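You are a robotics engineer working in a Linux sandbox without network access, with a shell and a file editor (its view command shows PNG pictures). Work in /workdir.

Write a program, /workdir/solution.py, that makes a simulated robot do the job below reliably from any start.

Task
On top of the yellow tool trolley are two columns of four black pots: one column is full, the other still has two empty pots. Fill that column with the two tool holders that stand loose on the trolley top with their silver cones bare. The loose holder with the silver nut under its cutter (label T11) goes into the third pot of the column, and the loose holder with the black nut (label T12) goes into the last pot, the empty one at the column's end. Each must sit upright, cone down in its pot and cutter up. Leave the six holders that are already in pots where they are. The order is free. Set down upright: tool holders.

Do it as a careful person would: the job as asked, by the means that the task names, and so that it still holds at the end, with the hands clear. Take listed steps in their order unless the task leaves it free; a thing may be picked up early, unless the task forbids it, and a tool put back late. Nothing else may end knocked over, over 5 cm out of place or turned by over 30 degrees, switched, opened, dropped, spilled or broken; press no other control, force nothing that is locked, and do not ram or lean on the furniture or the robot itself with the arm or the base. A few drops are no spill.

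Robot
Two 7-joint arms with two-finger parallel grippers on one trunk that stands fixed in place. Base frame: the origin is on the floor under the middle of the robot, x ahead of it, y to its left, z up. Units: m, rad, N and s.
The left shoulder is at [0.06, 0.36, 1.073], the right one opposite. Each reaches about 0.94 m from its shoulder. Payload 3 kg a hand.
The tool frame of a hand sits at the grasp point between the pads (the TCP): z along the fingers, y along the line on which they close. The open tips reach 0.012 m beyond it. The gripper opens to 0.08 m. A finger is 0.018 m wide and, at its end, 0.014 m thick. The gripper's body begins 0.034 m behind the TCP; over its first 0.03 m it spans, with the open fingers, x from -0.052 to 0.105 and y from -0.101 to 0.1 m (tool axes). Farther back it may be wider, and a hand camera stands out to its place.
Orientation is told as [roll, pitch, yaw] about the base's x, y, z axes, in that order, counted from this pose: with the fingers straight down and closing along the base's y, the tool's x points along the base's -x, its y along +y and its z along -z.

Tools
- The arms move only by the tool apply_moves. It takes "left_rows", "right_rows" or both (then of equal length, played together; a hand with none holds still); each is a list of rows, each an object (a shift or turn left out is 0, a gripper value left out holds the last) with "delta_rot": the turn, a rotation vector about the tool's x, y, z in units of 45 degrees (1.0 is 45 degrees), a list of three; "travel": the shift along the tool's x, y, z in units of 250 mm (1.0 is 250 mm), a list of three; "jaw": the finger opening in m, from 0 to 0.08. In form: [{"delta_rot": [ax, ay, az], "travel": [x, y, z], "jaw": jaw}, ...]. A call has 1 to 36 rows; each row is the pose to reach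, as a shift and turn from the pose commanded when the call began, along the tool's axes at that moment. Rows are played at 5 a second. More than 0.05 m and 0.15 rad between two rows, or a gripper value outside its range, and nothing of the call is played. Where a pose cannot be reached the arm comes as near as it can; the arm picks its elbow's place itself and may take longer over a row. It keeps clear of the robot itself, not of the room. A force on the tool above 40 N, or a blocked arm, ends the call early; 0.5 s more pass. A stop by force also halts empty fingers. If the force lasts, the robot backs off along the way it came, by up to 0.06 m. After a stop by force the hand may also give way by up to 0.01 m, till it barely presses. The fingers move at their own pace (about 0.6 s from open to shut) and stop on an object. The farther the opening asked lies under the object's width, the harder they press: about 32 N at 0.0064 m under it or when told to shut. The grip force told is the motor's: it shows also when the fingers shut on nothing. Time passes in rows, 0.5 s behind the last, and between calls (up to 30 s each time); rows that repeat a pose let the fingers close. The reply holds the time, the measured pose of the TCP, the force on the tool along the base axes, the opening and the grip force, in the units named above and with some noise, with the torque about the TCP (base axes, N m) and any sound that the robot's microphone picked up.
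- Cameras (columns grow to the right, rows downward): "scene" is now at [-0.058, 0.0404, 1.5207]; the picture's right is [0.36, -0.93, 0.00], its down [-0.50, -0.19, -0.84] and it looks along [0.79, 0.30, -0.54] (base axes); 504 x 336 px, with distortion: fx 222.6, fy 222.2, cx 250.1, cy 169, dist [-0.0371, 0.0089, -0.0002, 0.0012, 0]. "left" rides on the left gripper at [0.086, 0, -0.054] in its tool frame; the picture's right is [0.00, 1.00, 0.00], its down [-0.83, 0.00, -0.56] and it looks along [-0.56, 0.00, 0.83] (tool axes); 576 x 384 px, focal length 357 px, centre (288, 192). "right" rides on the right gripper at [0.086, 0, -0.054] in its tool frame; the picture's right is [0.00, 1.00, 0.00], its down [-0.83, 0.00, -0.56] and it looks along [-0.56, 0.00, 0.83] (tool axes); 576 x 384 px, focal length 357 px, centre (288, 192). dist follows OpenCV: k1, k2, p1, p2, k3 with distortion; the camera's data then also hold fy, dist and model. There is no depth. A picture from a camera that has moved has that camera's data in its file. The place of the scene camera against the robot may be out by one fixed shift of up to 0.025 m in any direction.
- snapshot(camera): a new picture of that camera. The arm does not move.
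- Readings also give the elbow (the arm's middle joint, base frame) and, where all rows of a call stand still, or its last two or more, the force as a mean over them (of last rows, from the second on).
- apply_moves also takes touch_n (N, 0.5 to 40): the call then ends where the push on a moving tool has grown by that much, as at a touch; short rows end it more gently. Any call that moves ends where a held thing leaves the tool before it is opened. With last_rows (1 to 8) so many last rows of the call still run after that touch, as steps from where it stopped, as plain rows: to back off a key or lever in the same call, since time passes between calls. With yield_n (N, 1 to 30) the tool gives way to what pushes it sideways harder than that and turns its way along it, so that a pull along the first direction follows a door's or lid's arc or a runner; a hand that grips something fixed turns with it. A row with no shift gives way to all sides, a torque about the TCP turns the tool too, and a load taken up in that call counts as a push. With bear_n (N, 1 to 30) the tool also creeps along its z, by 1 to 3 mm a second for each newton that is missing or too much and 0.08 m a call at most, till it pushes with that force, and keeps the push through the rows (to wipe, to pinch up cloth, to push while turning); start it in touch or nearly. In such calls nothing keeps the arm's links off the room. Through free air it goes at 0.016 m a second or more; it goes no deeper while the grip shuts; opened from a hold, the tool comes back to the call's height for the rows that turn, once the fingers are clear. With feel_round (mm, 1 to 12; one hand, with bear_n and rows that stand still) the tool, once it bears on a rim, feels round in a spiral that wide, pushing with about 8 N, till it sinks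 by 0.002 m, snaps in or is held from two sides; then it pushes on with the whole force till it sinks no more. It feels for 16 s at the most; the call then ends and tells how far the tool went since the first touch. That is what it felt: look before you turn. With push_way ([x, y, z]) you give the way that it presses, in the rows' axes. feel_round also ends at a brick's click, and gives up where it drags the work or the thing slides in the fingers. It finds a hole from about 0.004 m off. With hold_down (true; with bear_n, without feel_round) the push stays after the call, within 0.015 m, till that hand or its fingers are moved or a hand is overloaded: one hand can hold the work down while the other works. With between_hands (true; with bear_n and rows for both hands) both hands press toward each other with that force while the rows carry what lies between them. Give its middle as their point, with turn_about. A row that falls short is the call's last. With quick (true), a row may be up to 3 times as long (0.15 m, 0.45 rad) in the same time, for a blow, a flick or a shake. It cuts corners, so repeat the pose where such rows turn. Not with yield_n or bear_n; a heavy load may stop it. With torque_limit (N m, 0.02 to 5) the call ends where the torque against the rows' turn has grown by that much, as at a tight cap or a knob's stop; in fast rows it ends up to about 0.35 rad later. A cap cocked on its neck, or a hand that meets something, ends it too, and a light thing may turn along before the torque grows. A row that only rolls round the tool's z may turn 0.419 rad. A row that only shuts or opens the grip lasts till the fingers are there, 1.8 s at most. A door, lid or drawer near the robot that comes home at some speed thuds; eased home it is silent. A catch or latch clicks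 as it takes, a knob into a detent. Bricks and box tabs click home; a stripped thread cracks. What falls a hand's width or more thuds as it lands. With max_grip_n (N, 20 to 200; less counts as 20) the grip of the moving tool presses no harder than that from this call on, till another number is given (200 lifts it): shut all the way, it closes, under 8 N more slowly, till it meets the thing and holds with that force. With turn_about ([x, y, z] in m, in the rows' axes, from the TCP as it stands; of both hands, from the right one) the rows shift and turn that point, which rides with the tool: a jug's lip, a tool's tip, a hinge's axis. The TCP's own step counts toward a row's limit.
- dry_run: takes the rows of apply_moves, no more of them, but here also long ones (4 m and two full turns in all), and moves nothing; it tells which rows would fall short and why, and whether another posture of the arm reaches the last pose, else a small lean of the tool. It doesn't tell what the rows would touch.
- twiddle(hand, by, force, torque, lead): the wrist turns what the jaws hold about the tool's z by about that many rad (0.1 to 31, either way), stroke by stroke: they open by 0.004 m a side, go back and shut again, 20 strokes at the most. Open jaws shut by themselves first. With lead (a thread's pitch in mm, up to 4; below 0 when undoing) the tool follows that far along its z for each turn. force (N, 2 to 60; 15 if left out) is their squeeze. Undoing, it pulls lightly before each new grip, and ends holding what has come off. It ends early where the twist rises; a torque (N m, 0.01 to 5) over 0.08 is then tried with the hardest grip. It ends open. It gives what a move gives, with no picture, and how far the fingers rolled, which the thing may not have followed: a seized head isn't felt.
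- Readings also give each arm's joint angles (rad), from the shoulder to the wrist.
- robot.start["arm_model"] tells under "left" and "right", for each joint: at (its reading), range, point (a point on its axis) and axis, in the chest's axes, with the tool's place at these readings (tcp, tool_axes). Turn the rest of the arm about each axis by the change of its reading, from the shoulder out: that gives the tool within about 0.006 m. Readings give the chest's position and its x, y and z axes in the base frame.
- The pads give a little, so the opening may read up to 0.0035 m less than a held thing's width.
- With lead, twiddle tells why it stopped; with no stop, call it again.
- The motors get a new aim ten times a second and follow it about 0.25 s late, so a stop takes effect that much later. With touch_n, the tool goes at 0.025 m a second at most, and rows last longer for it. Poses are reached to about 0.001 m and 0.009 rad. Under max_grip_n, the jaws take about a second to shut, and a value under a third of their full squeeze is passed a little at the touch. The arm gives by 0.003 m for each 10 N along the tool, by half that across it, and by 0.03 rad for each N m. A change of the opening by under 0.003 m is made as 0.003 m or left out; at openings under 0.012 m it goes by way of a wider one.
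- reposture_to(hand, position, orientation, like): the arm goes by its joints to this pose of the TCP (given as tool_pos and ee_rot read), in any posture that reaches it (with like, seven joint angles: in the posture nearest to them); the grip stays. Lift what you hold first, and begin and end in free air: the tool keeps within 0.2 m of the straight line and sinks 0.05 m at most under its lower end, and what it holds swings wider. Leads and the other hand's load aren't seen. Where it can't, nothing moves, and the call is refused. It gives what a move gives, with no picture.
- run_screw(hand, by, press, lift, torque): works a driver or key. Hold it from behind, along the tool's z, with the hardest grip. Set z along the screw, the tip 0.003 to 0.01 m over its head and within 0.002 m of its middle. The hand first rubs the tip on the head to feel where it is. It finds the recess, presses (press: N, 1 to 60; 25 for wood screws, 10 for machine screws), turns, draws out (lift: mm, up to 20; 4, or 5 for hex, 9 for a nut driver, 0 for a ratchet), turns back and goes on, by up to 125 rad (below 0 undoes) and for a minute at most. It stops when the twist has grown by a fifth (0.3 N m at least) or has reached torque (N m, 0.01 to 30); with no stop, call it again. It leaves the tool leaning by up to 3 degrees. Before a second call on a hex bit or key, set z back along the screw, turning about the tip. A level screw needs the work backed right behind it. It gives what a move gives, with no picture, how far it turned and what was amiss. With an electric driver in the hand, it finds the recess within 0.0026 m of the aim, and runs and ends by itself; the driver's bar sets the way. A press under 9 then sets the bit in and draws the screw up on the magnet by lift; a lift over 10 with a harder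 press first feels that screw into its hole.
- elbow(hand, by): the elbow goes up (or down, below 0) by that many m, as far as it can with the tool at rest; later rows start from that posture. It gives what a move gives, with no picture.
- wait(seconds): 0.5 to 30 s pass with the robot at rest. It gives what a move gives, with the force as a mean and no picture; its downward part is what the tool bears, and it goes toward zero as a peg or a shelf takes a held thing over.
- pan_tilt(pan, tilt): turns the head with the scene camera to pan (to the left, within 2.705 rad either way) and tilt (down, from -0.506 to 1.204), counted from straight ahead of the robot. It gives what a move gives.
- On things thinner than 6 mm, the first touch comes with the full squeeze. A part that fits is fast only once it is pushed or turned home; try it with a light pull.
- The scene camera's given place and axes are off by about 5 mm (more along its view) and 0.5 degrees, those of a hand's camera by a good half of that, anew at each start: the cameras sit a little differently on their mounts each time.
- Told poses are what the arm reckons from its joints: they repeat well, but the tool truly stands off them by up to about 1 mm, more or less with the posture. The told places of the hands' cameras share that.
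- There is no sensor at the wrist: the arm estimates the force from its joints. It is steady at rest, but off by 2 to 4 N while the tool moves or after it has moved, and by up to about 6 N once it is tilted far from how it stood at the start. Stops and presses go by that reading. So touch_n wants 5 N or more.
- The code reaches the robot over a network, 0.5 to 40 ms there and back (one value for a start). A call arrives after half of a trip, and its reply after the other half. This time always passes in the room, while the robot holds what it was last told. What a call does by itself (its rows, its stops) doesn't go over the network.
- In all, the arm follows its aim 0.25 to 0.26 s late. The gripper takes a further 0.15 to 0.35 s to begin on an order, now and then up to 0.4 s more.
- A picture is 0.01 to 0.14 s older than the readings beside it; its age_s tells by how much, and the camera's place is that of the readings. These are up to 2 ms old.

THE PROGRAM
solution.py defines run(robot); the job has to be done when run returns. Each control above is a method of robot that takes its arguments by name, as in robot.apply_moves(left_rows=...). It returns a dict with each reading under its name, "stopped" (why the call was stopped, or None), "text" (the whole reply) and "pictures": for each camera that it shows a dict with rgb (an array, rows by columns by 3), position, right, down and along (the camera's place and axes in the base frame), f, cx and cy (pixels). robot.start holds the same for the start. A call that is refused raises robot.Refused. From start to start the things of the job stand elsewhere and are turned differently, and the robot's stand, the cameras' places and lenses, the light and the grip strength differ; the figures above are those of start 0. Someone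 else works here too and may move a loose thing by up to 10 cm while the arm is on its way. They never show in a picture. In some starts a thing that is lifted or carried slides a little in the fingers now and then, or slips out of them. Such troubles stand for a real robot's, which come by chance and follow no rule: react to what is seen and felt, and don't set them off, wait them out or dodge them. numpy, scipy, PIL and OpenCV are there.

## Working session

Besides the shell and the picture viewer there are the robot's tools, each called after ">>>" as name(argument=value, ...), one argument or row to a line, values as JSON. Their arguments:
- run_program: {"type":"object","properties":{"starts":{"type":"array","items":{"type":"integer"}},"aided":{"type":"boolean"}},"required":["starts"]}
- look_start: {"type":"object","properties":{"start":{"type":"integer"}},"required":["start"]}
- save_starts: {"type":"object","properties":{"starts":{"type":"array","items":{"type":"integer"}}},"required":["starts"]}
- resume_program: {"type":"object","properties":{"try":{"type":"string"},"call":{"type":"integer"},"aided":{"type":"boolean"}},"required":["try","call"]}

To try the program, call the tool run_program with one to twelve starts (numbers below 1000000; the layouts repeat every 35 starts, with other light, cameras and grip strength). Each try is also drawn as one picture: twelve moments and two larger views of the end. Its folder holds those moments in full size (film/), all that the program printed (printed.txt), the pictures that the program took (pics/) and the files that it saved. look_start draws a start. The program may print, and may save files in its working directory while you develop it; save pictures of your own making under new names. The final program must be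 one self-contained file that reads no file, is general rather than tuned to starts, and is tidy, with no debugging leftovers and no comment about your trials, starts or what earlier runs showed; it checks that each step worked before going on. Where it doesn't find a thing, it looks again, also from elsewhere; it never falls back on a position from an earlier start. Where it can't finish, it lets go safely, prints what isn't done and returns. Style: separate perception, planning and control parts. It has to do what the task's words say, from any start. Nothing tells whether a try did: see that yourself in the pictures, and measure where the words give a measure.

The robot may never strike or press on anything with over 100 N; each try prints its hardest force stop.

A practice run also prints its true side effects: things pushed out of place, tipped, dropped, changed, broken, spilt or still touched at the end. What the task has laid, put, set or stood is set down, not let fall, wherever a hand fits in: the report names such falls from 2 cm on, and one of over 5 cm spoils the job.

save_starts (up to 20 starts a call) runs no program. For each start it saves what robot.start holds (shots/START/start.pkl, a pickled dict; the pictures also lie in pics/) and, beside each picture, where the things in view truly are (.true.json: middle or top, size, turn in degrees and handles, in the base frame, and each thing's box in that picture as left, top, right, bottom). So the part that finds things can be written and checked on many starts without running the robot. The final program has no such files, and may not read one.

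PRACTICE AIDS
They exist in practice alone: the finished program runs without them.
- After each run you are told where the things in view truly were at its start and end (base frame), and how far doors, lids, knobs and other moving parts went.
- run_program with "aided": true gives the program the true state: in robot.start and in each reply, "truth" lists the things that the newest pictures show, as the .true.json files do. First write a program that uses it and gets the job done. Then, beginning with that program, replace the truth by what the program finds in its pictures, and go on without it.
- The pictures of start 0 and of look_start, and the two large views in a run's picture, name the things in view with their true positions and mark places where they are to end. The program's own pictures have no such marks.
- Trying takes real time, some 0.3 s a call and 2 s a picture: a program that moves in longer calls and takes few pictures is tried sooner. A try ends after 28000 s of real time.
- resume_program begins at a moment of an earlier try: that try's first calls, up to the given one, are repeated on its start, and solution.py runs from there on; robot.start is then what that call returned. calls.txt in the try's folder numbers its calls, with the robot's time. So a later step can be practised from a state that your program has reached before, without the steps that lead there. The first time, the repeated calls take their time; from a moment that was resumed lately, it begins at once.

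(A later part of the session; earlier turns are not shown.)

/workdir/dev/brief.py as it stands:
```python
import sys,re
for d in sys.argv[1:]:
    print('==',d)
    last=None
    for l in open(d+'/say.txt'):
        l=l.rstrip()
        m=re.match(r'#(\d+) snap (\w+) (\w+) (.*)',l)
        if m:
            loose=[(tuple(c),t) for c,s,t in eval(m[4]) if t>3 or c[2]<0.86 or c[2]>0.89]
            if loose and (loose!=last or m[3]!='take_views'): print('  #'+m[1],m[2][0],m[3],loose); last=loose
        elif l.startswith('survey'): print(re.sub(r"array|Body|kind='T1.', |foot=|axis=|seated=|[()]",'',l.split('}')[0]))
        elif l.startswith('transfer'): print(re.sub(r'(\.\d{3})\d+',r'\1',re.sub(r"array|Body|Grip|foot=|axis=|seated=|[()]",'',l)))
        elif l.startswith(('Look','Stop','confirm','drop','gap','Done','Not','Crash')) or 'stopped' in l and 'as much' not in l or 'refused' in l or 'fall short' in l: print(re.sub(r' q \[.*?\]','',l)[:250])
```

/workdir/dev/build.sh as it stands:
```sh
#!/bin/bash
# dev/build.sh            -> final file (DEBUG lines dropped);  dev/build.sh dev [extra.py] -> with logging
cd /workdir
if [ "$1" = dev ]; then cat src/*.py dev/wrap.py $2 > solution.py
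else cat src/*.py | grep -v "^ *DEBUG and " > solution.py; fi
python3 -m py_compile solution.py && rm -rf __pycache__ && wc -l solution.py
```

>>> run_program(
  starts=[35,36,37,38,39,40,41,42,43,44,45,46],
)

```text
start 35: the program ran to its end; ended at 124 s after 68 calls; force stops 0; side effects: none; picture: runs/013_start35/film.png
truly, at the start (base frame, m): tool holder middle [0.898, 0.235, 0.858], turned 70.0 degrees; tool trolley pot top [0.774, 0.251, 0.784], turned -135.0 degrees; tool holder middle [0.742, 0.011, 0.863], turned 80.0 degrees; tool trolley pot top [0.697, 0.173, 0.784], turned -135.0 degrees; tool holder middle [0.598, 0.272, 0.877], turned -135.0 degrees; tool holder middle [0.675, 0.35, 0.872], turned -135.0 degrees; tool holder middle [0.753, 0.428, 0.868], turned -135.0 degrees; tool holder middle [0.852, 0.329, 0.863], turned -135.0 degrees; tool holder middle [0.831, 0.506, 0.863], turned -135.0 degrees; tool holder middle [0.93, 0.407, 0.881], turned -135.0 degrees
truly, at the end (base frame, m): tool holder middle [0.775, 0.251, 0.863], turned 103.0 degrees; tool trolley pot top [0.774, 0.251, 0.784], turned -135.0 degrees; tool holder middle [0.697, 0.176, 0.868], turned 89.0 degrees; tool trolley pot top [0.696, 0.173, 0.784], turned -135.0 degrees
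Looking again, since the holder slipped.
Done: T11 and T12 sit in their pots.

start 36: the program ran to its end; ended at 128 s after 69 calls; force stops 0; side effects: none; picture: runs/013_start36/film.png
truly, at the start (base frame, m): tool holder middle [0.764, -0.365, 0.858], turned -122.0 degrees; tool trolley pot top [0.743, -0.27, 0.784], turned 180.0 degrees; tool holder middle [0.533, -0.385, 0.863], turned 80.0 degrees; tool trolley pot top [0.633, -0.27, 0.784], turned 180.0 degrees; tool holder middle [0.633, -0.13, 0.877], turned 180.0 degrees; tool holder middle [0.743, -0.13, 0.872], turned 180.0 degrees; tool holder middle [0.853, -0.13, 0.868], turned 180.0 degrees; tool holder middle [0.963, -0.13, 0.863], turned 180.0 degrees; tool holder middle [0.853, -0.27, 0.863], turned 180.0 degrees; tool holder middle [0.963, -0.27, 0.881], turned 180.0 degrees
truly, at the end (base frame, m): tool holder middle [0.744, -0.271, 0.863], turned -112.0 degrees; tool trolley pot top [0.743, -0.27, 0.784], turned 180.0 degrees; tool holder middle [0.632, -0.27, 0.868], turned 108.0 degrees; tool trolley pot top [0.633, -0.27, 0.784], turned 180.0 degrees
Done: T11 and T12 sit in their pots.

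start 37: the program ran to its end; ended at 131 s after 68 calls; force stops 0; side effects: none; picture: runs/013_start37/film.png
truly, at the start (base frame, m): tool holder middle [0.814, 0.258, 0.858], turned 33.0 degrees; tool trolley pot top [0.661, 0.279, 0.784], turned -135.0 degrees; tool holder middle [0.629, 0.089, 0.863], turned -156.0 degrees; tool holder middle [0.484, 0.301, 0.877], turned -135.0 degrees; tool holder middle [0.562, 0.378, 0.872], turned -135.0 degrees; tool holder middle [0.64, 0.456, 0.868], turned -135.0 degrees; tool holder middle [0.739, 0.357, 0.863], turned -135.0 degrees; tool holder middle [0.718, 0.534, 0.863], turned -135.0 degrees; tool holder middle [0.817, 0.435, 0.881], turned -135.0 degrees
truly, at the end (base frame, m): tool holder middle [0.662, 0.279, 0.863], turned 27.0 degrees; tool trolley pot top [0.661, 0.279, 0.784], turned -135.0 degrees; tool holder middle [0.584, 0.202, 0.868], turned -149.0 degrees; tool holder middle [0.562, 0.378, 0.872], turned -135.0 degrees; tool holder middle [0.484, 0.301, 0.877], turned -135.0 degrees; tool holder middle [0.64, 0.456, 0.868], turned -135.0 degrees
Done: T11 and T12 sit in their pots.

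start 38: the program ran to its end; ended at 132 s after 69 calls; force stops 0; side effects: none; picture: runs/013_start38/film.png
truly, at the start (base frame, m): tool holder middle [0.821, 0.282, 0.858], turned 72.0 degrees; tool trolley pot top [0.68, 0.31, 0.784], turned -135.0 degrees; tool holder middle [0.64, 0.057, 0.863], turned 159.0 degrees; tool trolley pot top [0.602, 0.233, 0.784], turned -135.0 degrees; tool holder middle [0.503, 0.332, 0.877], turned -135.0 degrees; tool holder middle [0.581, 0.409, 0.872], turned -135.0 degrees; tool holder middle [0.658, 0.487, 0.868], turned -135.0 degrees; tool holder middle [0.757, 0.388, 0.863], turned -135.0 degrees; tool holder middle [0.736, 0.565, 0.863], turned -135.0 degrees; tool holder middle [0.835, 0.466, 0.881], turned -135.0 degrees
truly, at the end (base frame, m): tool holder middle [0.681, 0.31, 0.863], turned 105.0 degrees; tool trolley pot top [0.68, 0.31, 0.784], turned -135.0 degrees; tool holder middle [0.602, 0.232, 0.868], turned 167.0 degrees; tool trolley pot top [0.602, 0.233, 0.784], turned -135.0 degrees; tool holder middle [0.503, 0.332, 0.877], turned -135.0 degrees; tool holder middle [0.581, 0.409, 0.872], turned -135.0 degrees
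Done: T11 and T12 sit in their pots.

start 39: the program ran to its end; ended at 132 s after 69 calls; force stops 0; side effects: none; picture: runs/013_start39/film.png
truly, at the start (base frame, m): tool holder middle [0.95, 0.173, 0.858], turned -116.0 degrees; tool trolley pot top [0.779, 0.211, 0.784], turned -135.0 degrees; tool holder middle [0.705, 0.053, 0.863], turned 23.0 degrees; tool trolley pot top [0.701, 0.133, 0.784], turned -135.0 degrees; tool holder middle [0.602, 0.232, 0.877], turned -135.0 degrees; tool holder middle [0.68, 0.31, 0.872], turned -135.0 degrees; tool holder middle [0.758, 0.387, 0.868], turned -135.0 degrees; tool holder middle [0.857, 0.288, 0.863], turned -135.0 degrees; tool holder middle [0.836, 0.465, 0.863], turned -135.0 degrees
truly, at the end (base frame, m): tool holder middle [0.781, 0.211, 0.863], turned -65.0 degrees; tool trolley pot top [0.779, 0.211, 0.784], turned -135.0 degrees; tool holder middle [0.702, 0.133, 0.868], turned 30.0 degrees; tool trolley pot top [0.701, 0.133, 0.784], turned -135.0 degrees
Done: T11 and T12 sit in their pots.

start 40: the program ran to its end; ended at 279 s after 144 calls; force stops 0; side effects: none; picture: runs/013_start40/film.png
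truly, at the start (base frame, m): tool holder middle [0.815, 0.204, 0.858], turned 151.0 degrees; tool trolley pot top [0.752, 0.238, 0.784], turned -135.0 degrees; tool holder middle [0.726, -0.04, 0.863], turned 103.0 degrees; tool trolley pot top [0.674, 0.161, 0.784], turned -135.0 degrees; tool holder middle [0.653, 0.337, 0.872], turned -135.0 degrees; tool holder middle [0.575, 0.26, 0.877], turned -135.0 degrees; tool holder middle [0.73, 0.415, 0.868], turned -135.0 degrees; tool holder middle [0.829, 0.316, 0.863], turned -135.0 degrees; tool holder middle [0.808, 0.493, 0.863], turned -135.0 degrees; tool holder middle [0.907, 0.394, 0.881], turned -135.0 degrees
truly, at the end (base frame, m): tool holder middle [0.752, 0.238, 0.863], turned 175.0 degrees; tool trolley pot top [0.752, 0.238, 0.784], turned -135.0 degrees; tool holder middle [0.674, 0.161, 0.868], turned 116.0 degrees; tool trolley pot top [0.674, 0.161, 0.784], turned -135.0 degrees
Looking again, since the holder slipped.
Looking again, since the holder slipped.
Looking again, since the holder slipped.
Done: T11 and T12 sit in their pots.

start 41: the program ran to its end; ended at 131 s after 68 calls; force stops 0; side effects: none; picture: runs/013_start41/film.png
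truly, at the start (base frame, m): tool holder middle [0.738, 0.297, 0.858], turned -43.0 degrees; tool trolley pot top [0.67, 0.32, 0.784], turned -135.0 degrees; tool holder middle [0.607, 0.176, 0.863], turned -146.0 degrees; tool trolley pot top [0.593, 0.242, 0.784], turned -135.0 degrees; tool holder middle [0.494, 0.341, 0.877], turned -135.0 degrees; tool holder middle [0.572, 0.418, 0.872], turned -135.0 degrees; tool holder middle [0.649, 0.496, 0.868], turned -135.0 degrees; tool holder middle [0.748, 0.397, 0.863], turned -135.0 degrees
truly, at the end (base frame, m): tool holder middle [0.67, 0.321, 0.863], turned -31.0 degrees; tool trolley pot top [0.67, 0.32, 0.784], turned -135.0 degrees; tool holder middle [0.593, 0.242, 0.868], turned -144.0 degrees; tool trolley pot top [0.593, 0.242, 0.784], turned -135.0 degrees; tool holder middle [0.494, 0.341, 0.877], turned -135.0 degrees; tool holder middle [0.572, 0.418, 0.872], turned -135.0 degrees
Done: T11 and T12 sit in their pots.

start 42: the program ran to its end; ended at 431 s after 219 calls; force stops 0; side effects: none; picture: runs/013_start42/film.png
truly, at the start (base frame, m): tool holder middle [0.754, -0.383, 0.858], turned -134.0 degrees; tool trolley pot top [0.7, -0.268, 0.784], turned 180.0 degrees; tool holder middle [0.446, -0.343, 0.863], turned 158.0 degrees; tool trolley pot top [0.59, -0.268, 0.784], turned 180.0 degrees; tool holder middle [0.59, -0.128, 0.877], turned 180.0 degrees; tool holder middle [0.7, -0.128, 0.872], turned 180.0 degrees
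truly, at the end (base frame, m): tool holder middle [0.702, -0.269, 0.863], turned -122.0 degrees; tool trolley pot top [0.7, -0.268, 0.784], turned 180.0 degrees; tool holder middle [0.591, -0.268, 0.868], turned 28.0 degrees; tool trolley pot top [0.59, -0.268, 0.784], turned 180.0 degrees
Looking again, since the holder slipped.
Looking again, since the holder slipped.
Looking again, since the holder slipped.
Looking again, since the holder slipped.
Looking again, since the holder slipped.
Done: T11 and T12 sit in their pots.

start 43: the program ran to its end; ended at 223 s after 119 calls; force stops 0; side effects: none; picture: runs/013_start43/film.png
truly, at the start (base frame, m): tool holder middle [0.89, -0.164, 0.858], turned -49.0 degrees; tool trolley pot top [0.869, 0.03, 0.784], turned 180.0 degrees; tool holder middle [0.705, -0.056, 0.863], turned -114.0 degrees; tool trolley pot top [0.759, 0.03, 0.784], turned 180.0 degrees; tool holder middle [0.759, 0.17, 0.877], turned 180.0 degrees; tool holder middle [0.869, 0.17, 0.872], turned 180.0 degrees
truly, at the end (base frame, m): tool holder middle [0.87, 0.031, 0.863], turned -23.0 degrees; tool trolley pot top [0.869, 0.03, 0.784], turned 180.0 degrees; tool holder middle [0.759, 0.029, 0.868], turned -115.0 degrees; tool trolley pot top [0.759, 0.03, 0.784], turned 180.0 degrees
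Looking again, since the holder slipped.
Looking again, since the holder slipped.
Done: T11 and T12 sit in their pots.

start 44: the program ran to its end; ended at 137 s after 68 calls; force stops 0; side effects: none; picture: runs/013_start44/film.png
truly, at the start (base frame, m): tool holder middle [0.913, 0.161, 0.858], turned 46.0 degrees; tool trolley pot top [0.785, 0.191, 0.784], turned -135.0 degrees; tool holder middle [0.66, 0.041, 0.863], turned -40.0 degrees; tool trolley pot top [0.707, 0.113, 0.784], turned -135.0 degrees; tool holder middle [0.686, 0.29, 0.872], turned -135.0 degrees; tool holder middle [0.608, 0.212, 0.877], turned -135.0 degrees; tool holder middle [0.764, 0.368, 0.868], turned -135.0 degrees; tool holder middle [0.841, 0.445, 0.863], turned -135.0 degrees; tool holder middle [0.863, 0.269, 0.863], turned -135.0 degrees; tool holder middle [0.94, 0.346, 0.881], turned -135.0 degrees
truly, at the end (base frame, m): tool holder middle [0.786, 0.191, 0.863], turned 91.0 degrees; tool trolley pot top [0.785, 0.191, 0.784], turned -135.0 degrees; tool holder middle [0.708, 0.113, 0.868], turned -42.0 degrees; tool trolley pot top [0.707, 0.113, 0.784], turned -135.0 degrees
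Done: T11 and T12 sit in their pots.

start 45: the program ran to its end; ended at 280 s after 142 calls; force stops 0; side effects: none; picture: runs/013_start45/film.png
truly, at the start (base frame, m): tool holder middle [0.824, 0.2, 0.858], turned -68.0 degrees; tool trolley pot top [0.668, 0.287, 0.784], turned -135.0 degrees; tool holder middle [0.609, 0.107, 0.863], turned -94.0 degrees; tool holder middle [0.569, 0.385, 0.872], turned -135.0 degrees; tool holder middle [0.491, 0.308, 0.877], turned -135.0 degrees; tool holder middle [0.647, 0.463, 0.868], turned -135.0 degrees; tool holder middle [0.746, 0.364, 0.863], turned -135.0 degrees; tool holder middle [0.725, 0.541, 0.863], turned -135.0 degrees; tool holder middle [0.824, 0.442, 0.881], turned -135.0 degrees
truly, at the end (base frame, m): tool holder middle [0.669, 0.286, 0.863], turned -30.0 degrees; tool trolley pot top [0.668, 0.287, 0.784], turned -135.0 degrees; tool holder middle [0.591, 0.21, 0.868], turned -93.0 degrees; tool holder middle [0.569, 0.385, 0.872], turned -135.0 degrees; tool holder middle [0.491, 0.308, 0.877], turned -135.0 degrees
Looking again, since the holder slipped.
Looking again, since the holder slipped.
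Looking again, since the holder slipped.
Done: T11 and T12 sit in their pots.

start 46: the program ran to its end; ended at 131 s after 70 calls; force stops 0; side effects: none; picture: runs/013_start46/film.png
truly, at the start (base frame, m): tool holder middle [0.839, 0.298, 0.858], turned -23.0 degrees; tool trolley pot top [0.699, 0.317, 0.784], turned -135.0 degrees; tool holder middle [0.725, 0.065, 0.863], turned 9.0 degrees; tool trolley pot top [0.622, 0.24, 0.784], turned -135.0 degrees; tool holder middle [0.6, 0.416, 0.872], turned -135.0 degrees; tool holder middle [0.523, 0.339, 0.877], turned -135.0 degrees; tool holder middle [0.678, 0.494, 0.868], turned -135.0 degrees; tool holder middle [0.756, 0.572, 0.863], turned -135.0 degrees; tool holder middle [0.777, 0.395, 0.863], turned -135.0 degrees; tool holder middle [0.855, 0.473, 0.881], turned -135.0 degrees
truly, at the end (base frame, m): tool holder middle [0.701, 0.317, 0.863], turned 9.0 degrees; tool trolley pot top [0.699, 0.317, 0.784], turned -135.0 degrees; tool holder middle [0.623, 0.239, 0.868], turned 26.0 degrees; tool trolley pot top [0.622, 0.24, 0.784], turned -135.0 degrees; tool holder middle [0.523, 0.339, 0.877], turned -135.0 degrees; tool holder middle [0.6, 0.416, 0.872], turned -135.0 degrees
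Done: T11 and T12 sit in their pots.
```

```bash
cd /workdir && python3 dev/brief.py runs/013_start35 runs/013_start42 runs/013_start40 | cut -c1-220; tail -22 runs/013_start35/say.txt | cut -c1-260
```

```text
== runs/013_start35
survey 4 {'T12': [0.7428, 0.0129, 0.7784], [0., 0., 1.], False, 'T11': [0.8984, 0.2359, 0.7784], [0., 0., 1.], False
transfer left 0.017 tilt=50, height=0.118, drawback=0.0, width=0.046, flipped=False, drags=False 0.916 kind='T11', [0.774, 0.252, 0.783], [0., 0., 1.], True
confirm True [('T12', 0.0, 0.0), ('T11', 0.97, 60.0)]
confirm True [('T12', 0.0, 0.0), ('T11', 0.98, 66.0)]
confirm True [('T12', 0.0, 0.0), ('T11', 0.98, 40.0)]
gap 0.0004999999999999449
survey 4 {'T11': [0.7748, 0.2523, 0.7829], [0., 0., 1.], True, 'T12': [0.7429, 0.013 , 0.7779], [0., 0., 1.], False
transfer right 0.018 tilt=50, height=0.118, drawback=0.0, width=0.046, flipped=False, drags=False 0.785 kind='T12', [0.697 , 0.174, 0.782], [0., 0., 1.], True
confirm True [('T11', 0.79, 14.0), ('T12', 0.95, 94.0)]
confirm True [('T11', 0.96, 26.0), ('T12', 0.93, 91.0)]
confirm True [('T11', 0.0, 0.0), ('T12', 1.0, 49.0)]
#54 97.7 apply_moves right  [0.6976, 0.1764, 0.9925] [-0.012, -0.872, 1.051] F [-2.5, -0.3, 0.7] M [0.02, -0.22, -0.12] w 0.0372 0.1 stopped in row 10 (right hand): the held thing left the tool; the commanded pose is now
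Looking again, since the holder slipped.
survey 4 {'T11': [0.7749, 0.252 , 0.7847], [0., 0., 1.], True, 'T12': [0.6971, 0.1742, 0.7847], [0., 0., 1.], True
Done: T11 and T12 sit in their pots.
== runs/013_start42
survey 4 {'T12': [ 0.4466, -0.3421,  0.7806], [0., 0., 1.], False, 'T11': [ 0.7541, -0.3827,  0.7806], [0., 0., 1.], False
transfer right 0.018 tilt=50, height=0.118, drawback=0.0, width=0.046, flipped=False, drags=False 0.785 kind='T11', [ 0.700, -0.267,  0.785], [0., 0., 1.], True
confirm True [('T12', 0.0, 0.0), ('T11', 0.96, 85.0)]
confirm True [('T12', 0.0, 0.0), ('T11', 0.97, 74.0)]
confirm True [('T12', 0.0, 0.0), ('T11', 1.0, 50.0)]
#27 46.2 apply_moves right  [0.7525, -0.382, 1.0005] [0.002, -0.869, 0.78] F [1.8, -3.9, -4.6] M [0.24, -0.21, 0.48] w 0.0366 0.1 stopped in row 7 (right hand): the held thing left the tool; the commanded pose is now the
Looking again, since the holder slipped.
survey 4 {'T12': [ 0.446 , -0.3424,  0.7803], [0., 0., 1.], False, 'T11': [ 0.7532, -0.3821,  0.7803], [0., 0., 1.], False
transfer right 0.018 tilt=50, height=0.118, drawback=0.0, width=0.046, flipped=False, drags=False 0.785 kind='T11', [ 0.699, -0.267,  0.785], [0., 0., 1.], True
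confirm True [('T12', 0.0, 0.0), ('T11', 0.95, 85.0)]
confirm True [('T12', 0.0, 0.0), ('T11', 0.97, 74.0)]
confirm True [('T12', 0.0, 0.0), ('T11', 0.88, 49.0)]
#52 93.8 apply_moves right  [0.7226, -0.3137, 1.0004] [-0.007, -0.876, 0.916] F [0.8, -3.4, -0.1] M [0.0, -0.07, 0.49] w 0.0 20.7 stopped in row 4 (right hand): the held thing left the tool; the commanded pose is now the
Looking again, since the holder slipped.
survey 4 {'T12': [ 0.4462, -0.3421,  0.7801], [0., 0., 1.], False, 'T11': [ 0.7377, -0.3458,  0.7801], [0., 0., 1.], False
transfer right 0.018 tilt=50, height=0.118, drawback=0.0, width=0.046, flipped=False, drags=False 0.916 kind='T11', [ 0.7   , -0.267,  0.785], [0., 0., 1.], True
confirm True [('T12', 0.0, 0.0), ('T11', 0.96, 82.0)]
confirm True [('T12', 0.0, 0.0), ('T11', 0.96, 68.0)]
confirm True [('T12', 0.0, 0.0), ('T11', 0.92, 37.0)]
gap -0.00019983140121904164
survey 4 {'T11': [ 0.7001, -0.2677,  0.7849], [0., 0., 1.], True, 'T12': [ 0.4463, -0.3423,  0.7799], [0., 0., 1.], False
transfer left 0.017 tilt=50, height=0.118, drawback=0.0, width=0.046, flipped=False, drags=False -0.785 kind='T12', [ 0.590, -0.267,  0.784], [0., 0., 1.], True
confirm True [('T11', 1.0, 8.0), ('T12', 0.97, 64.0)]
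confirm True [('T11', 1.0, 5.0), ('T12', 0.97, 58.0)]
confirm True [('T11', 0.0, 0.0), ('T12', 0.93, 45.0)]
#103 193.8 apply_moves left  [0.51, -0.3079, 1.0001] [-0.007, -0.874, -0.45] F [-2.8, -0.7, -0.2] M [0.12, -0.09, -0.04] w 0.0296 0.1 stopped in row 6 (left hand): the held thing left the tool; the commanded pose is now 
Looking again, since the holder slipped.
survey 4 {'T11': [ 0.7002, -0.2677,  0.7852], [0., 0., 1.], True, 'T12': [ 0.4619, -0.3021,  0.8242], [-0.8518,  0.5009, -0.1534], False
transfer left 0.009 tilt=75, height=0.074, drawback=0.0, width=0.062, flipped=True, drags=False 2.748 kind='T12', [ 0.46  , -0.188,  0.780], [0., 0., 1.], False
confirm True [('T11', 1.0, 17.0), ('T12', 0.89, 73.0)]
confirm True [('T11', 0.0, 0.0), ('T12', 0.93, 119.0)]
gap -0.0014115052849699161
survey 4 {'T11': [ 0.7003, -0.2677,  0.7855], [0., 0., 1.], True, 'T12': [ 0.4654, -0.1851,  0.7805], [0., 0., 1.], False
transfer right 0.017 tilt=50, height=0.118, drawback=0.0, width=0.046, flipped=False, drags=False 1.570 kind='T12', [ 0.590, -0.267,  0.785], [0., 0., 1.], True
confirm True [('T11', 0.0, 0.0), ('T12', 0.96, 49.0)]
confirm True [('T11', 0.0, 0.0), ('T12', 1.0, 43.0)]
confirm True [('T11', 0.0, 0.0), ('T12', 1.0, 20.0)]
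#154 302.8 apply_moves right  [0.4657, -0.1852, 0.9671] [0.004, -0.871, 1.569] F [0.9, -2.9, -3.7] M [0.21, 0.18, 0.21] w 0.015 0.0 stopped in row 5 (right hand): the held thing left the tool; the commanded pose is now t
Looking again, since the holder slipped.
survey 4 {'T11': [ 0.7003, -0.2678,  0.7851], [0., 0., 1.], True, 'T12': [ 0.465 , -0.1855,  0.7801], [0., 0., 1.], False
transfer right 0.017 tilt=50, height=0.118, drawback=0.0, width=0.046, flipped=False, drags=False 1.570 kind='T12', [ 0.590, -0.267,  0.785], [0., 0., 1.], True
confirm True [('T11', 0.0, 0.0), ('T12', 0.98, 46.0)]
confirm True [('T11', 0.0, 0.0), ('T12', 1.0, 42.0)]
confirm True [('T11', 0.0, 0.0), ('T12', 1.0, 20.0)]
#179 348.5 apply_moves right  [0.4635, -0.1854, 0.9798] [0.0, -0.869, 1.566] F [-0.4, 0.1, -2.3] M [-0.02, 0.08, 0.07] w 0.0236 0.0 stopped in row 5 (right hand): the held thing left the tool; the commanded pose is now t
Looking again, since the holder slipped.
survey 4 {'T11': [ 0.7002, -0.2677,  0.785 ], [0., 0., 1.], True, 'T12': [ 0.4639, -0.1865,  0.78  ], [0., 0., 1.], False
transfer right 0.017 tilt=50, height=0.118, drawback=0.0, width=0.046, flipped=False, drags=False 1.570 kind='T12', [ 0.590, -0.267,  0.785 ], [0., 0., 1.], True
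confirm True [('T11', 0.0, 0.0), ('T12', 0.96, 46.0)]
confirm True [('T11', 0.0, 0.0), ('T12', 1.0, 42.0)]
confirm True [('T11', 0.0, 0.0), ('T12', 1.0, 20.0)]
gap 0.00010091914118137701
survey 4 {'T11': [ 0.7002, -0.2678,  0.7849], [0., 0., 1.], True, 'T12': [ 0.5902, -0.2677,  0.7849], [0., 0., 1.], True
Done: T11 and T12 sit in their pots.
== runs/013_start40
survey 4 {'T11': [0.8146, 0.2053, 0.7806], [0., 0., 1.], False, 'T12': [ 0.7257, -0.0392,  0.7806], [0., 0., 1.], False
transfer left 0.017 tilt=50, height=0.118, drawback=0.0, width=0.046, flipped=False, drags=False 1.047 kind='T11', [0.751 , 0.239, 0.785], [0., 0., 1.], True
confirm True [('T11', 0.98, 64.0), ('T12', 0.0, 0.0)]
confirm True [('T11', 0.96, 82.0), ('T12', 0.0, 0.0)]
confirm True [('T11', 0.96, 54.0), ('T12', 0.0, 0.0)]
#27 46.8 apply_moves left  [0.8141, 0.2052, 0.9746] [-0.009, -0.871, 1.045] F [-0.5, -0.1, -1.0] M [-0.14, 0.16, -0.2] w 0.0367 0.1 stopped in row 5 (left hand): the held thing left the tool; the commanded pose is now th
Looking again, since the holder slipped.
survey 4 {'T11': [0.8138, 0.206 , 0.7796], [0., 0., 1.], False, 'T12': [ 0.726 , -0.0393,  0.7796], [0., 0., 1.], False
transfer left 0.017 tilt=50, height=0.118, drawback=0.0, width=0.046, flipped=False, drags=False 1.047 kind='T11', [0.750, 0.239, 0.784], [0., 0., 1.], True
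confirm True [('T11', 0.97, 64.0), ('T12', 0.0, 0.0)]
confirm True [('T11', 0.99, 80.0), ('T12', 0.0, 0.0)]
confirm True [('T11', 0.94, 53.0), ('T12', 0.0, 0.0)]
gap 0.0010997821947530406
survey 4 {'T11': [0.7509, 0.2391, 0.7846], [0., 0., 1.], True, 'T12': [ 0.726 , -0.0392,  0.7796], [0., 0., 1.], False
transfer right 0.018 tilt=50, height=0.118, drawback=0.0, width=0.046, flipped=False, drags=False 0.916 kind='T12', [0.673, 0.161, 0.784], [0., 0., 1.], True
confirm True [('T11', 1.0, 14.0), ('T12', 1.0, 93.0)]
confirm True [('T11', 1.0, 15.0), ('T12', 1.0, 97.0)]
confirm True [('T11', 1.0, 15.0), ('T12', 1.0, 49.0)]
#79 148.9 apply_moves right  [0.726, -0.0402, 0.9996] [-0.002, -0.873, 0.913] F [-0.3, -2.1, 0.3] M [0.22, -0.09, -0.15] w 0.0325 0.0 stopped in row 7 (right hand): the held thing left the tool; the commanded pose is now
Looking again, since the holder slipped.
survey 4 {'T11': [0.7508, 0.239 , 0.7847], [0., 0., 1.], True, 'T12': [ 0.728 , -0.0404,  0.7797], [0., 0., 1.], False
transfer right 0.018 tilt=50, height=0.118, drawback=0.0, width=0.046, flipped=False, drags=False 0.916 kind='T12', [0.673, 0.161, 0.784], [0., 0., 1.], True
confirm True [('T11', 1.0, 13.0), ('T12', 0.99, 97.0)]
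confirm True [('T11', 1.0, 15.0), ('T12', 1.0, 95.0)]
confirm True [('T11', 1.0, 16.0), ('T12', 1.0, 49.0)]
#104 197.1 apply_moves right  [0.7148, 0.011, 0.9995] [0.002, -0.871, 0.97] F [-1.4, -0.6, 0.7] M [-0.14, -0.01, -0.34] w 0.0 19.7 stopped in row 3 (right hand): the held thing left the tool; the commanded pose is now th
Looking again, since the holder slipped.
survey 4 {'T11': [0.7508, 0.239 , 0.7846], [0., 0., 1.], True, 'T12': [ 0.7263, -0.028 ,  0.7796], [0., 0., 1.], False
transfer right 0.018 tilt=50, height=0.118, drawback=0.0, width=0.046, flipped=False, drags=False 1.178 kind='T12', [0.673, 0.161, 0.784], [0., 0., 1.], True
confirm True [('T11', 1.0, 25.0), ('T12', 0.95, 82.0)]
confirm True [('T11', 0.92, 12.0), ('T12', 0.93, 82.0)]
confirm True [('T11', 0.67, 6.0), ('T12', 0.95, 57.0)]
gap -1.1102230246251565e-16
survey 4 {'T11': [0.751 , 0.2389, 0.785 ], [0., 0., 1.], True, 'T12': [0.6733, 0.161 , 0.785 ], [0., 0., 1.], True
Done: T11 and T12 sit in their pots.
#52 93.4 apply_moves right  [0.7433, 0.0127, 0.8965] [-0.001, -0.871, 0.789] F [-1.3, -1.6, 0.1] M [0.04, -0.14, 0.03] w 0.0471 27.5 q [0.01, 0.878, 0.585, 1.756, 0.099, -0.194, -0.668]  
#53 95.3 apply_moves right  [0.7427, 0.0127, 0.9976] [-0.001, -0.871, 0.789] F [-1.5, -0.7, -11.0] M [0.13, -0.21, 0.04] w 0.0471 27.6 q [-0.007, 0.661, 0.595, 1.799, 0.138, -0.049, -0.599]  
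#54 97.7 apply_moves right  [0.6976, 0.1764, 0.9925] [-0.012, -0.872, 1.051] F [-2.5, -0.3, 0.7] M [0.02, -0.22, -0.12] w 0.0372 0.1 q [0.258, 0.826, 0.564, 1.518, 0.051, 0.086, -0.604] stopped in row 10 (right hand): the held thing left the tool; the commande
#55 99.8 apply_moves right  [0.6979, 0.1762, 0.9924] [-0.01, -0.873, 1.049] F [-2.4, -1.2, 1.2] M [-0.04, -0.17, 0.01] w 0.0801 0.1 q [0.258, 0.827, 0.564, 1.517, 0.051, 0.087, -0.602]  
#56 101.4 apply_moves right  [0.6975, 0.1764, 1.0383] [-0.01, -0.873, 1.049] F [-2.5, -1.0, 0.3] M [0.13, -0.16, -0.07] w 0.0801 0.0 q [0.257, 0.752, 0.562, 1.51, 0.059, 0.159, -0.571]  
Looking again, since the holder slipped.
#57 103.1 apply_moves right  [0.6056, 0.0988, 1.1187] [-0.01, -0.873, 1.049] F [-2.4, -0.6, 0.1] M [0.11, -0.13, -0.03] w 0.0801 0.1 q [-0.202, 0.351, 0.974, 2.004, 0.262, 0.115, -0.675]  
#58 105.8 reposture_to right  [0.3797, -0.5005, 1.2204] [0.003, 0.003, -0.002] F [-0.8, -0.8, -1.0] M [0.17, -0.11, 0.05] w 0.0801 0.0 q [-0.421, -0.654, 0.005, 2.3, 0.005, 1.501, -0.415]  
#59 108.5 apply_moves left  [0.6903, 0.3321, 1.2214] [0.002, 0.215, -0.747] F [0.2, -0.3, -0.7] M [0.0, 0.05, 0.01] w 0.0799 0.1 q [-0.091, 0.415, 0.264, 1.096, -0.232, 1.817, -0.625]  
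#60 snap left take_views []
#61 111.5 apply_moves left  [0.6713, 0.2058, 1.2215] [0.0, 0.215, 0.461] F [-0.5, -1.1, 0.3] M [0.15, 0.0, -0.12] w 0.0799 0.1 q [0.07, 0.41, 0.187, 1.103, 0.068, 1.799, 0.717]  
#62 snap left take_views []
#63 114.2 reposture_to left  [0.3796, 0.5001, 1.2205] [-0.002, 0.002, 0.0] F [-1.7, -0.3, 2.5] M [0.2, -0.21, 0.05] w 0.0799 0.0 q [-0.415, -0.656, 0.002, 2.3, 0.002, 1.499, -0.414]  
#64 118.8 apply_moves right  [0.5745, 0.1687, 1.1743] [-0.001, -0.066, 0.408] F [-0.9, 1.5, -1.1] M [-0.16, -0.19, -0.03] w 0.0801 0.0 q [0.463, 0.744, 0.702, 0.843, -0.492, 1.62, 0.557]  
#65 snap right take_views []
#66 120.7 apply_moves right  [0.6589, 0.0694, 1.1744] [-0.004, -0.068, 1.014] F [-0.3, 0.4, -0.8] M [-0.11, -0.15, -0.05] w 0.0801 0.1 q [0.237, 0.75, 0.761, 0.86, -0.48, 1.606, -0.222]  
#67 snap right take_views []
#68 124.0 reposture_to right  [0.3801, -0.5, 1.2201] [0.0, -0.002, -0.003] F [-0.8, 1.1, -1.4] M [-0.03, -0.07, -0.05] w 0.0801 0.0 q [-0.41, -0.658, -0.002, 2.304, 0.0, 1.494, -0.408]  
nut [0.775 0.252 0.785] 0.6453404943148295
nut [0.697 0.174 0.785] 0.2645835230747859
survey 4 {'T11': Body(kind='T11', foot=array([0.7749, 0.252 , 0.7847]), axis=array([0., 0., 1.]), seated=True), 'T12': Body(kind='T12', foot=array([0.6971, 0.1742, 0.7847]), axis=array([0., 0., 1.]), seated=True)} [array([0.7749, 0.252 , 0.7847]), array([0.697
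Done: T11 and T12 sit in their pots.
```

View /workdir/runs/013_start35/film.png

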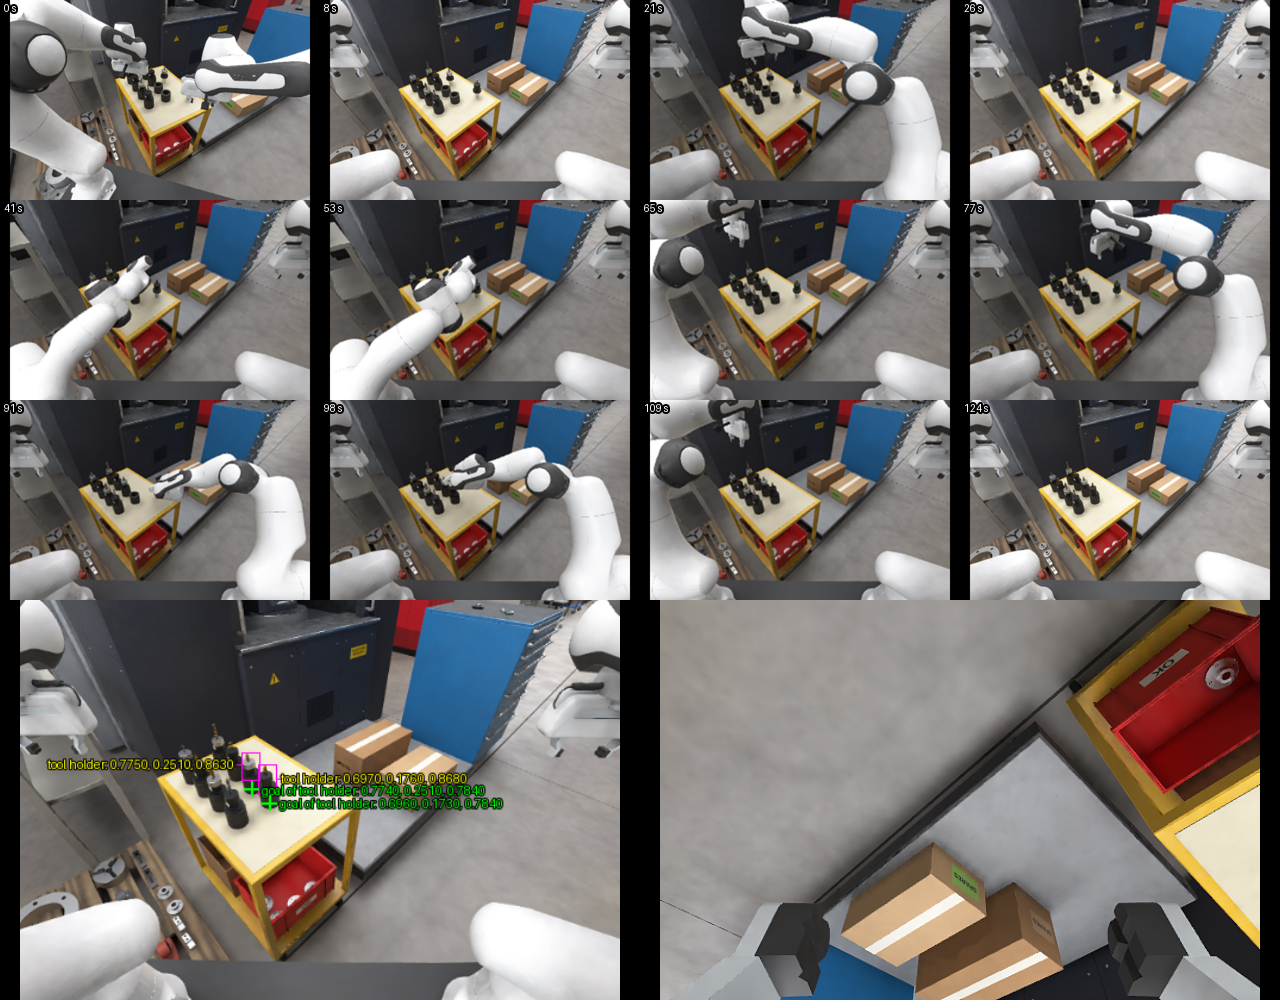

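```bash
cd /workdir && dev/build.sh && grep -n "DEBUG\|open(\|pickle\|truth" solution.py; md5sum solution.py; cp solution.py /tmp/solution_final_a.py
```

```text
1543 solution.py
e9f1c0d46c62933a59c5ae2ee443b2c0  solution.py
```

>>> run_program(
  starts=[25,26,27,28,29,30,31,32,33,34],
)

```text
start 25: the program ran to its end; ended at 128 s after 68 calls; force stops 0; side effects: none; picture: runs/014_start25/film.png
truly, at the start (base frame, m): tool holder middle [0.844, -0.255, 0.858], turned 10.0 degrees; tool holder middle [0.786, -0.097, 0.863], turned 71.0 degrees; tool trolley pot top [0.857, -0.048, 0.784], turned 135.0 degrees; tool holder middle [0.956, 0.051, 0.877], turned 135.0 degrees; tool holder middle [1.013, -0.204, 0.863], turned 135.0 degrees
truly, at the end (base frame, m): tool holder middle [0.936, -0.126, 0.863], turned 22.0 degrees; tool trolley pot top [0.935, -0.126, 0.784], turned 135.0 degrees; tool holder middle [0.857, -0.048, 0.868], turned 78.0 degrees; tool trolley pot top [0.857, -0.048, 0.784], turned 135.0 degrees
Done: T11 and T12 sit in their pots.

start 26: the program ran to its end; ended at 134 s after 71 calls; force stops 0; side effects: none; picture: runs/014_start26/film.png
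truly, at the start (base frame, m): tool holder middle [0.792, 0.252, 0.858], turned -84.0 degrees; tool trolley pot top [0.683, 0.307, 0.784], turned -135.0 degrees; tool holder middle [0.556, 0.108, 0.863], turned -1.0 degrees; tool trolley pot top [0.605, 0.229, 0.784], turned -135.0 degrees; tool holder middle [0.506, 0.328, 0.877], turned -135.0 degrees; tool holder middle [0.584, 0.406, 0.872], turned -135.0 degrees; tool holder middle [0.662, 0.484, 0.868], turned -135.0 degrees; tool holder middle [0.761, 0.385, 0.863], turned -135.0 degrees
truly, at the end (base frame, m): tool holder middle [0.683, 0.307, 0.863], turned -53.0 degrees; tool trolley pot top [0.683, 0.307, 0.784], turned -135.0 degrees; tool holder middle [0.606, 0.229, 0.868], turned -8.0 degrees; tool trolley pot top [0.605, 0.229, 0.784], turned -135.0 degrees; tool holder middle [0.506, 0.328, 0.877], turned -135.0 degrees; tool holder middle [0.584, 0.406, 0.872], turned -135.0 degrees
Done: T11 and T12 sit in their pots.

start 27: the program ran to its end; ended at 132 s after 70 calls; force stops 0; side effects: none; picture: runs/014_start27/film.png
truly, at the start (base frame, m): tool holder middle [0.886, 0.236, 0.858], turned -175.0 degrees; tool trolley pot top [0.783, 0.26, 0.784], turned -135.0 degrees; tool holder middle [0.799, 0.031, 0.863], turned 4.0 degrees; tool trolley pot top [0.705, 0.182, 0.784], turned -135.0 degrees; tool holder middle [0.606, 0.281, 0.877], turned -135.0 degrees; tool holder middle [0.684, 0.359, 0.872], turned -135.0 degrees; tool holder middle [0.761, 0.436, 0.868], turned -135.0 degrees; tool holder middle [0.86, 0.337, 0.863], turned -135.0 degrees; tool holder middle [0.839, 0.514, 0.863], turned -135.0 degrees; tool holder middle [0.938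, 0.415, 0.881], turned -135.0 degrees
truly, at the end (base frame, m): tool holder middle [0.783, 0.259, 0.863], turned -142.0 degrees; tool trolley pot top [0.783, 0.26, 0.784], turned -135.0 degrees; tool holder middle [0.704, 0.183, 0.868], turned 19.0 degrees; tool trolley pot top [0.705, 0.182, 0.784], turned -135.0 degrees
Done: T11 and T12 sit in their pots.

start 28: the program ran to its end; ended at 227 s after 119 calls; force stops 0; side effects: none; picture: runs/014_start28/film.png
truly, at the start (base frame, m): tool holder middle [0.832, 0.231, 0.858], turned -35.0 degrees; tool trolley pot top [0.71, 0.257, 0.784], turned -135.0 degrees; tool holder middle [0.624, 0.01, 0.863], turned 49.0 degrees; tool trolley pot top [0.632, 0.18, 0.784], turned -135.0 degrees; tool holder middle [0.611, 0.356, 0.872], turned -135.0 degrees; tool holder middle [0.533, 0.279, 0.877], turned -135.0 degrees; tool holder middle [0.689, 0.434, 0.868], turned -135.0 degrees; tool holder middle [0.788, 0.335, 0.863], turned -135.0 degrees; tool holder middle [0.767, 0.512, 0.863], turned -135.0 degrees; tool holder middle [0.865, 0.413, 0.881], turned -135.0 degrees
truly, at the end (base frame, m): tool holder middle [0.71, 0.257, 0.863], turned -9.0 degrees; tool trolley pot top [0.71, 0.257, 0.784], turned -135.0 degrees; tool holder middle [0.633, 0.18, 0.868], turned 55.0 degrees; tool holder middle [0.533, 0.279, 0.877], turned -135.0 degrees
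Looking again, since the holder slipped.
Looking again, since the holder slipped.
Done: T11 and T12 sit in their pots.

start 29: the program ran to its end; ended at 130 s after 68 calls; force stops 0; side effects: none; picture: runs/014_start29/film.png
truly, at the start (base frame, m): tool holder middle [0.802, 0.225, 0.858], turned 109.0 degrees; tool trolley pot top [0.723, 0.267, 0.784], turned -135.0 degrees; tool holder middle [0.59, 0.08, 0.863], turned -55.0 degrees; tool holder middle [0.547, 0.288, 0.877], turned -135.0 degrees; tool holder middle [0.624, 0.366, 0.872], turned -135.0 degrees; tool holder middle [0.702, 0.443, 0.868], turned -135.0 degrees; tool holder middle [0.801, 0.345, 0.863], turned -135.0 degrees; tool holder middle [0.78, 0.521, 0.863], turned -135.0 degrees
truly, at the end (base frame, m): tool holder middle [0.724, 0.266, 0.863], turned 129.0 degrees; tool trolley pot top [0.723, 0.267, 0.784], turned -135.0 degrees; tool holder middle [0.645, 0.19, 0.868], turned -57.0 degrees; tool trolley pot top [0.646, 0.189, 0.784], turned -135.0 degrees; tool holder middle [0.547, 0.288, 0.877], turned -135.0 degrees
Done: T11 and T12 sit in their pots.

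start 30: the program ran to its end; ended at 325 s after 112 calls; force stops 0; side effects: holder tipped; picture: runs/014_start30/film.png
truly, at the start (base frame, m): tool holder middle [0.881, -0.092, 0.858], turned 39.0 degrees; tool trolley pot top [0.863, 0.08, 0.784], turned 180.0 degrees; tool holder middle [0.718, -0.034, 0.863], turned 139.0 degrees; tool trolley pot top [0.753, 0.08, 0.784], turned 180.0 degrees; tool holder middle [0.753, 0.22, 0.877], turned 180.0 degrees; tool holder middle [0.863, 0.22, 0.872], turned 180.0 degrees; tool holder middle [0.973, 0.22, 0.868], turned 180.0 degrees; tool holder middle [0.973, 0.08, 0.863], turned 180.0 degrees
truly, at the end (base frame, m): tool holder middle [0.951, -0.011, 0.811], turned -41.0 degrees; tool trolley pot top [0.863, 0.08, 0.784], turned 180.0 degrees; tool holder middle [0.753, 0.078, 0.868], turned 140.0 degrees; tool trolley pot top [0.753, 0.08, 0.784], turned 180.0 degrees
Looking again, since the holder slipped.
Stopping, since there is no safe way to take hold of what is left.
Not done: T11 is not in its pot.

start 31: the program ran to its end; ended at 129 s after 69 calls; force stops 0; side effects: none; picture: runs/014_start31/film.png
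truly, at the start (base frame, m): tool holder middle [0.919, 0.18, 0.858], turned 70.0 degrees; tool trolley pot top [0.757, 0.233, 0.784], turned -135.0 degrees; tool holder middle [0.795, -0.032, 0.863], turned 49.0 degrees; tool holder middle [0.658, 0.332, 0.872], turned -135.0 degrees; tool holder middle [0.58, 0.255, 0.877], turned -135.0 degrees; tool holder middle [0.735, 0.41, 0.868], turned -135.0 degrees; tool holder middle [0.834, 0.311, 0.863], turned -135.0 degrees; tool holder middle [0.813, 0.488, 0.863], turned -135.0 degrees; tool holder middle [0.912, 0.389, 0.881], turned -135.0 degrees
truly, at the end (base frame, m): tool holder middle [0.757, 0.233, 0.863], turned 124.0 degrees; tool trolley pot top [0.757, 0.233, 0.784], turned -135.0 degrees; tool holder middle [0.68, 0.155, 0.868], turned 65.0 degrees
Done: T11 and T12 sit in their pots.

start 32: the program ran to its end; ended at 223 s after 119 calls; force stops 0; side effects: none; picture: runs/014_start32/film.png
truly, at the start (base frame, m): tool holder middle [0.898, 0.167, 0.858], turned 74.0 degrees; tool trolley pot top [0.713, 0.277, 0.784], turned -135.0 degrees; tool holder middle [0.745, -0.004, 0.863], turned -142.0 degrees; tool trolley pot top [0.635, 0.199, 0.784], turned -135.0 degrees; tool holder middle [0.536, 0.298, 0.877], turned -135.0 degrees; tool holder middle [0.614, 0.376, 0.872], turned -135.0 degrees; tool holder middle [0.692, 0.454, 0.868], turned -135.0 degrees; tool holder middle [0.791, 0.355, 0.863], turned -135.0 degrees
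truly, at the end (base frame, m): tool holder middle [0.714, 0.277, 0.863], turned 124.0 degrees; tool trolley pot top [0.713, 0.277, 0.784], turned -135.0 degrees; tool holder middle [0.634, 0.2, 0.868], turned -117.0 degrees; tool trolley pot top [0.635, 0.199, 0.784], turned -135.0 degrees; tool holder middle [0.536, 0.298, 0.877], turned -135.0 degrees; tool holder middle [0.614, 0.376, 0.872], turned -135.0 degrees
Looking again, since the holder slipped.
Looking again, since the holder slipped.
Done: T11 and T12 sit in their pots.

start 33: the program ran to its end; ended at 183 s after 93 calls; force stops 0; side effects: none; picture: runs/014_start33/film.png
truly, at the start (base frame, m): tool holder middle [0.754, 0.231, 0.858], turned -8.0 degrees; tool trolley pot top [0.669, 0.287, 0.784], turned -135.0 degrees; tool holder middle [0.603, 0.056, 0.863], turned -97.0 degrees; tool trolley pot top [0.591, 0.209, 0.784], turned -135.0 degrees; tool holder middle [0.492, 0.308, 0.877], turned -135.0 degrees; tool holder middle [0.57, 0.386, 0.872], turned -135.0 degrees; tool holder middle [0.648, 0.464, 0.868], turned -135.0 degrees; tool holder middle [0.747, 0.365, 0.863], turned -135.0 degrees; tool holder middle [0.824, 0.443, 0.881], turned -135.0 degrees
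truly, at the end (base frame, m): tool holder middle [0.668, 0.288, 0.863], turned 9.0 degrees; tool trolley pot top [0.669, 0.287, 0.784], turned -135.0 degrees; tool holder middle [0.591, 0.209, 0.868], turned -92.0 degrees; tool holder middle [0.57, 0.386, 0.872], turned -135.0 degrees; tool holder middle [0.492, 0.308, 0.877], turned -135.0 degrees; tool holder middle [0.648, 0.464, 0.868], turned -135.0 degrees
Looking again, since the holder slipped.
Done: T11 and T12 sit in their pots.

start 34: the program ran to its end; ended at 134 s after 70 calls; force stops 0; side effects: none; picture: runs/014_start34/film.png
truly, at the start (base frame, m): tool holder middle [0.825, 0.25, 0.858], turned -5.0 degrees; tool trolley pot top [0.697, 0.293, 0.784], turned -135.0 degrees; tool holder middle [0.728, 0.052, 0.863], turned 66.0 degrees; tool trolley pot top [0.619, 0.215, 0.784], turned -135.0 degrees; tool holder middle [0.598, 0.392, 0.872], turned -135.0 degrees; tool holder middle [0.52, 0.314, 0.877], turned -135.0 degrees; tool holder middle [0.676, 0.47, 0.868], turned -135.0 degrees; tool holder middle [0.775, 0.371, 0.863], turned -135.0 degrees; tool holder middle [0.754, 0.547, 0.863], turned -135.0 degrees; tool holder middle [0.853, 0.448, 0.881], turned -135.0 degrees
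truly, at the end (base frame, m): tool holder middle [0.698, 0.292, 0.863], turned 35.0 degrees; tool trolley pot top [0.697, 0.293, 0.784], turned -135.0 degrees; tool holder middle [0.621, 0.215, 0.868], turned 84.0 degrees; tool trolley pot top [0.619, 0.215, 0.784], turned -135.0 degrees; tool holder middle [0.52, 0.314, 0.877], turned -135.0 degrees; tool holder middle [0.598, 0.392, 0.872], turned -135.0 degrees
Done: T11 and T12 sit in their pots.
```

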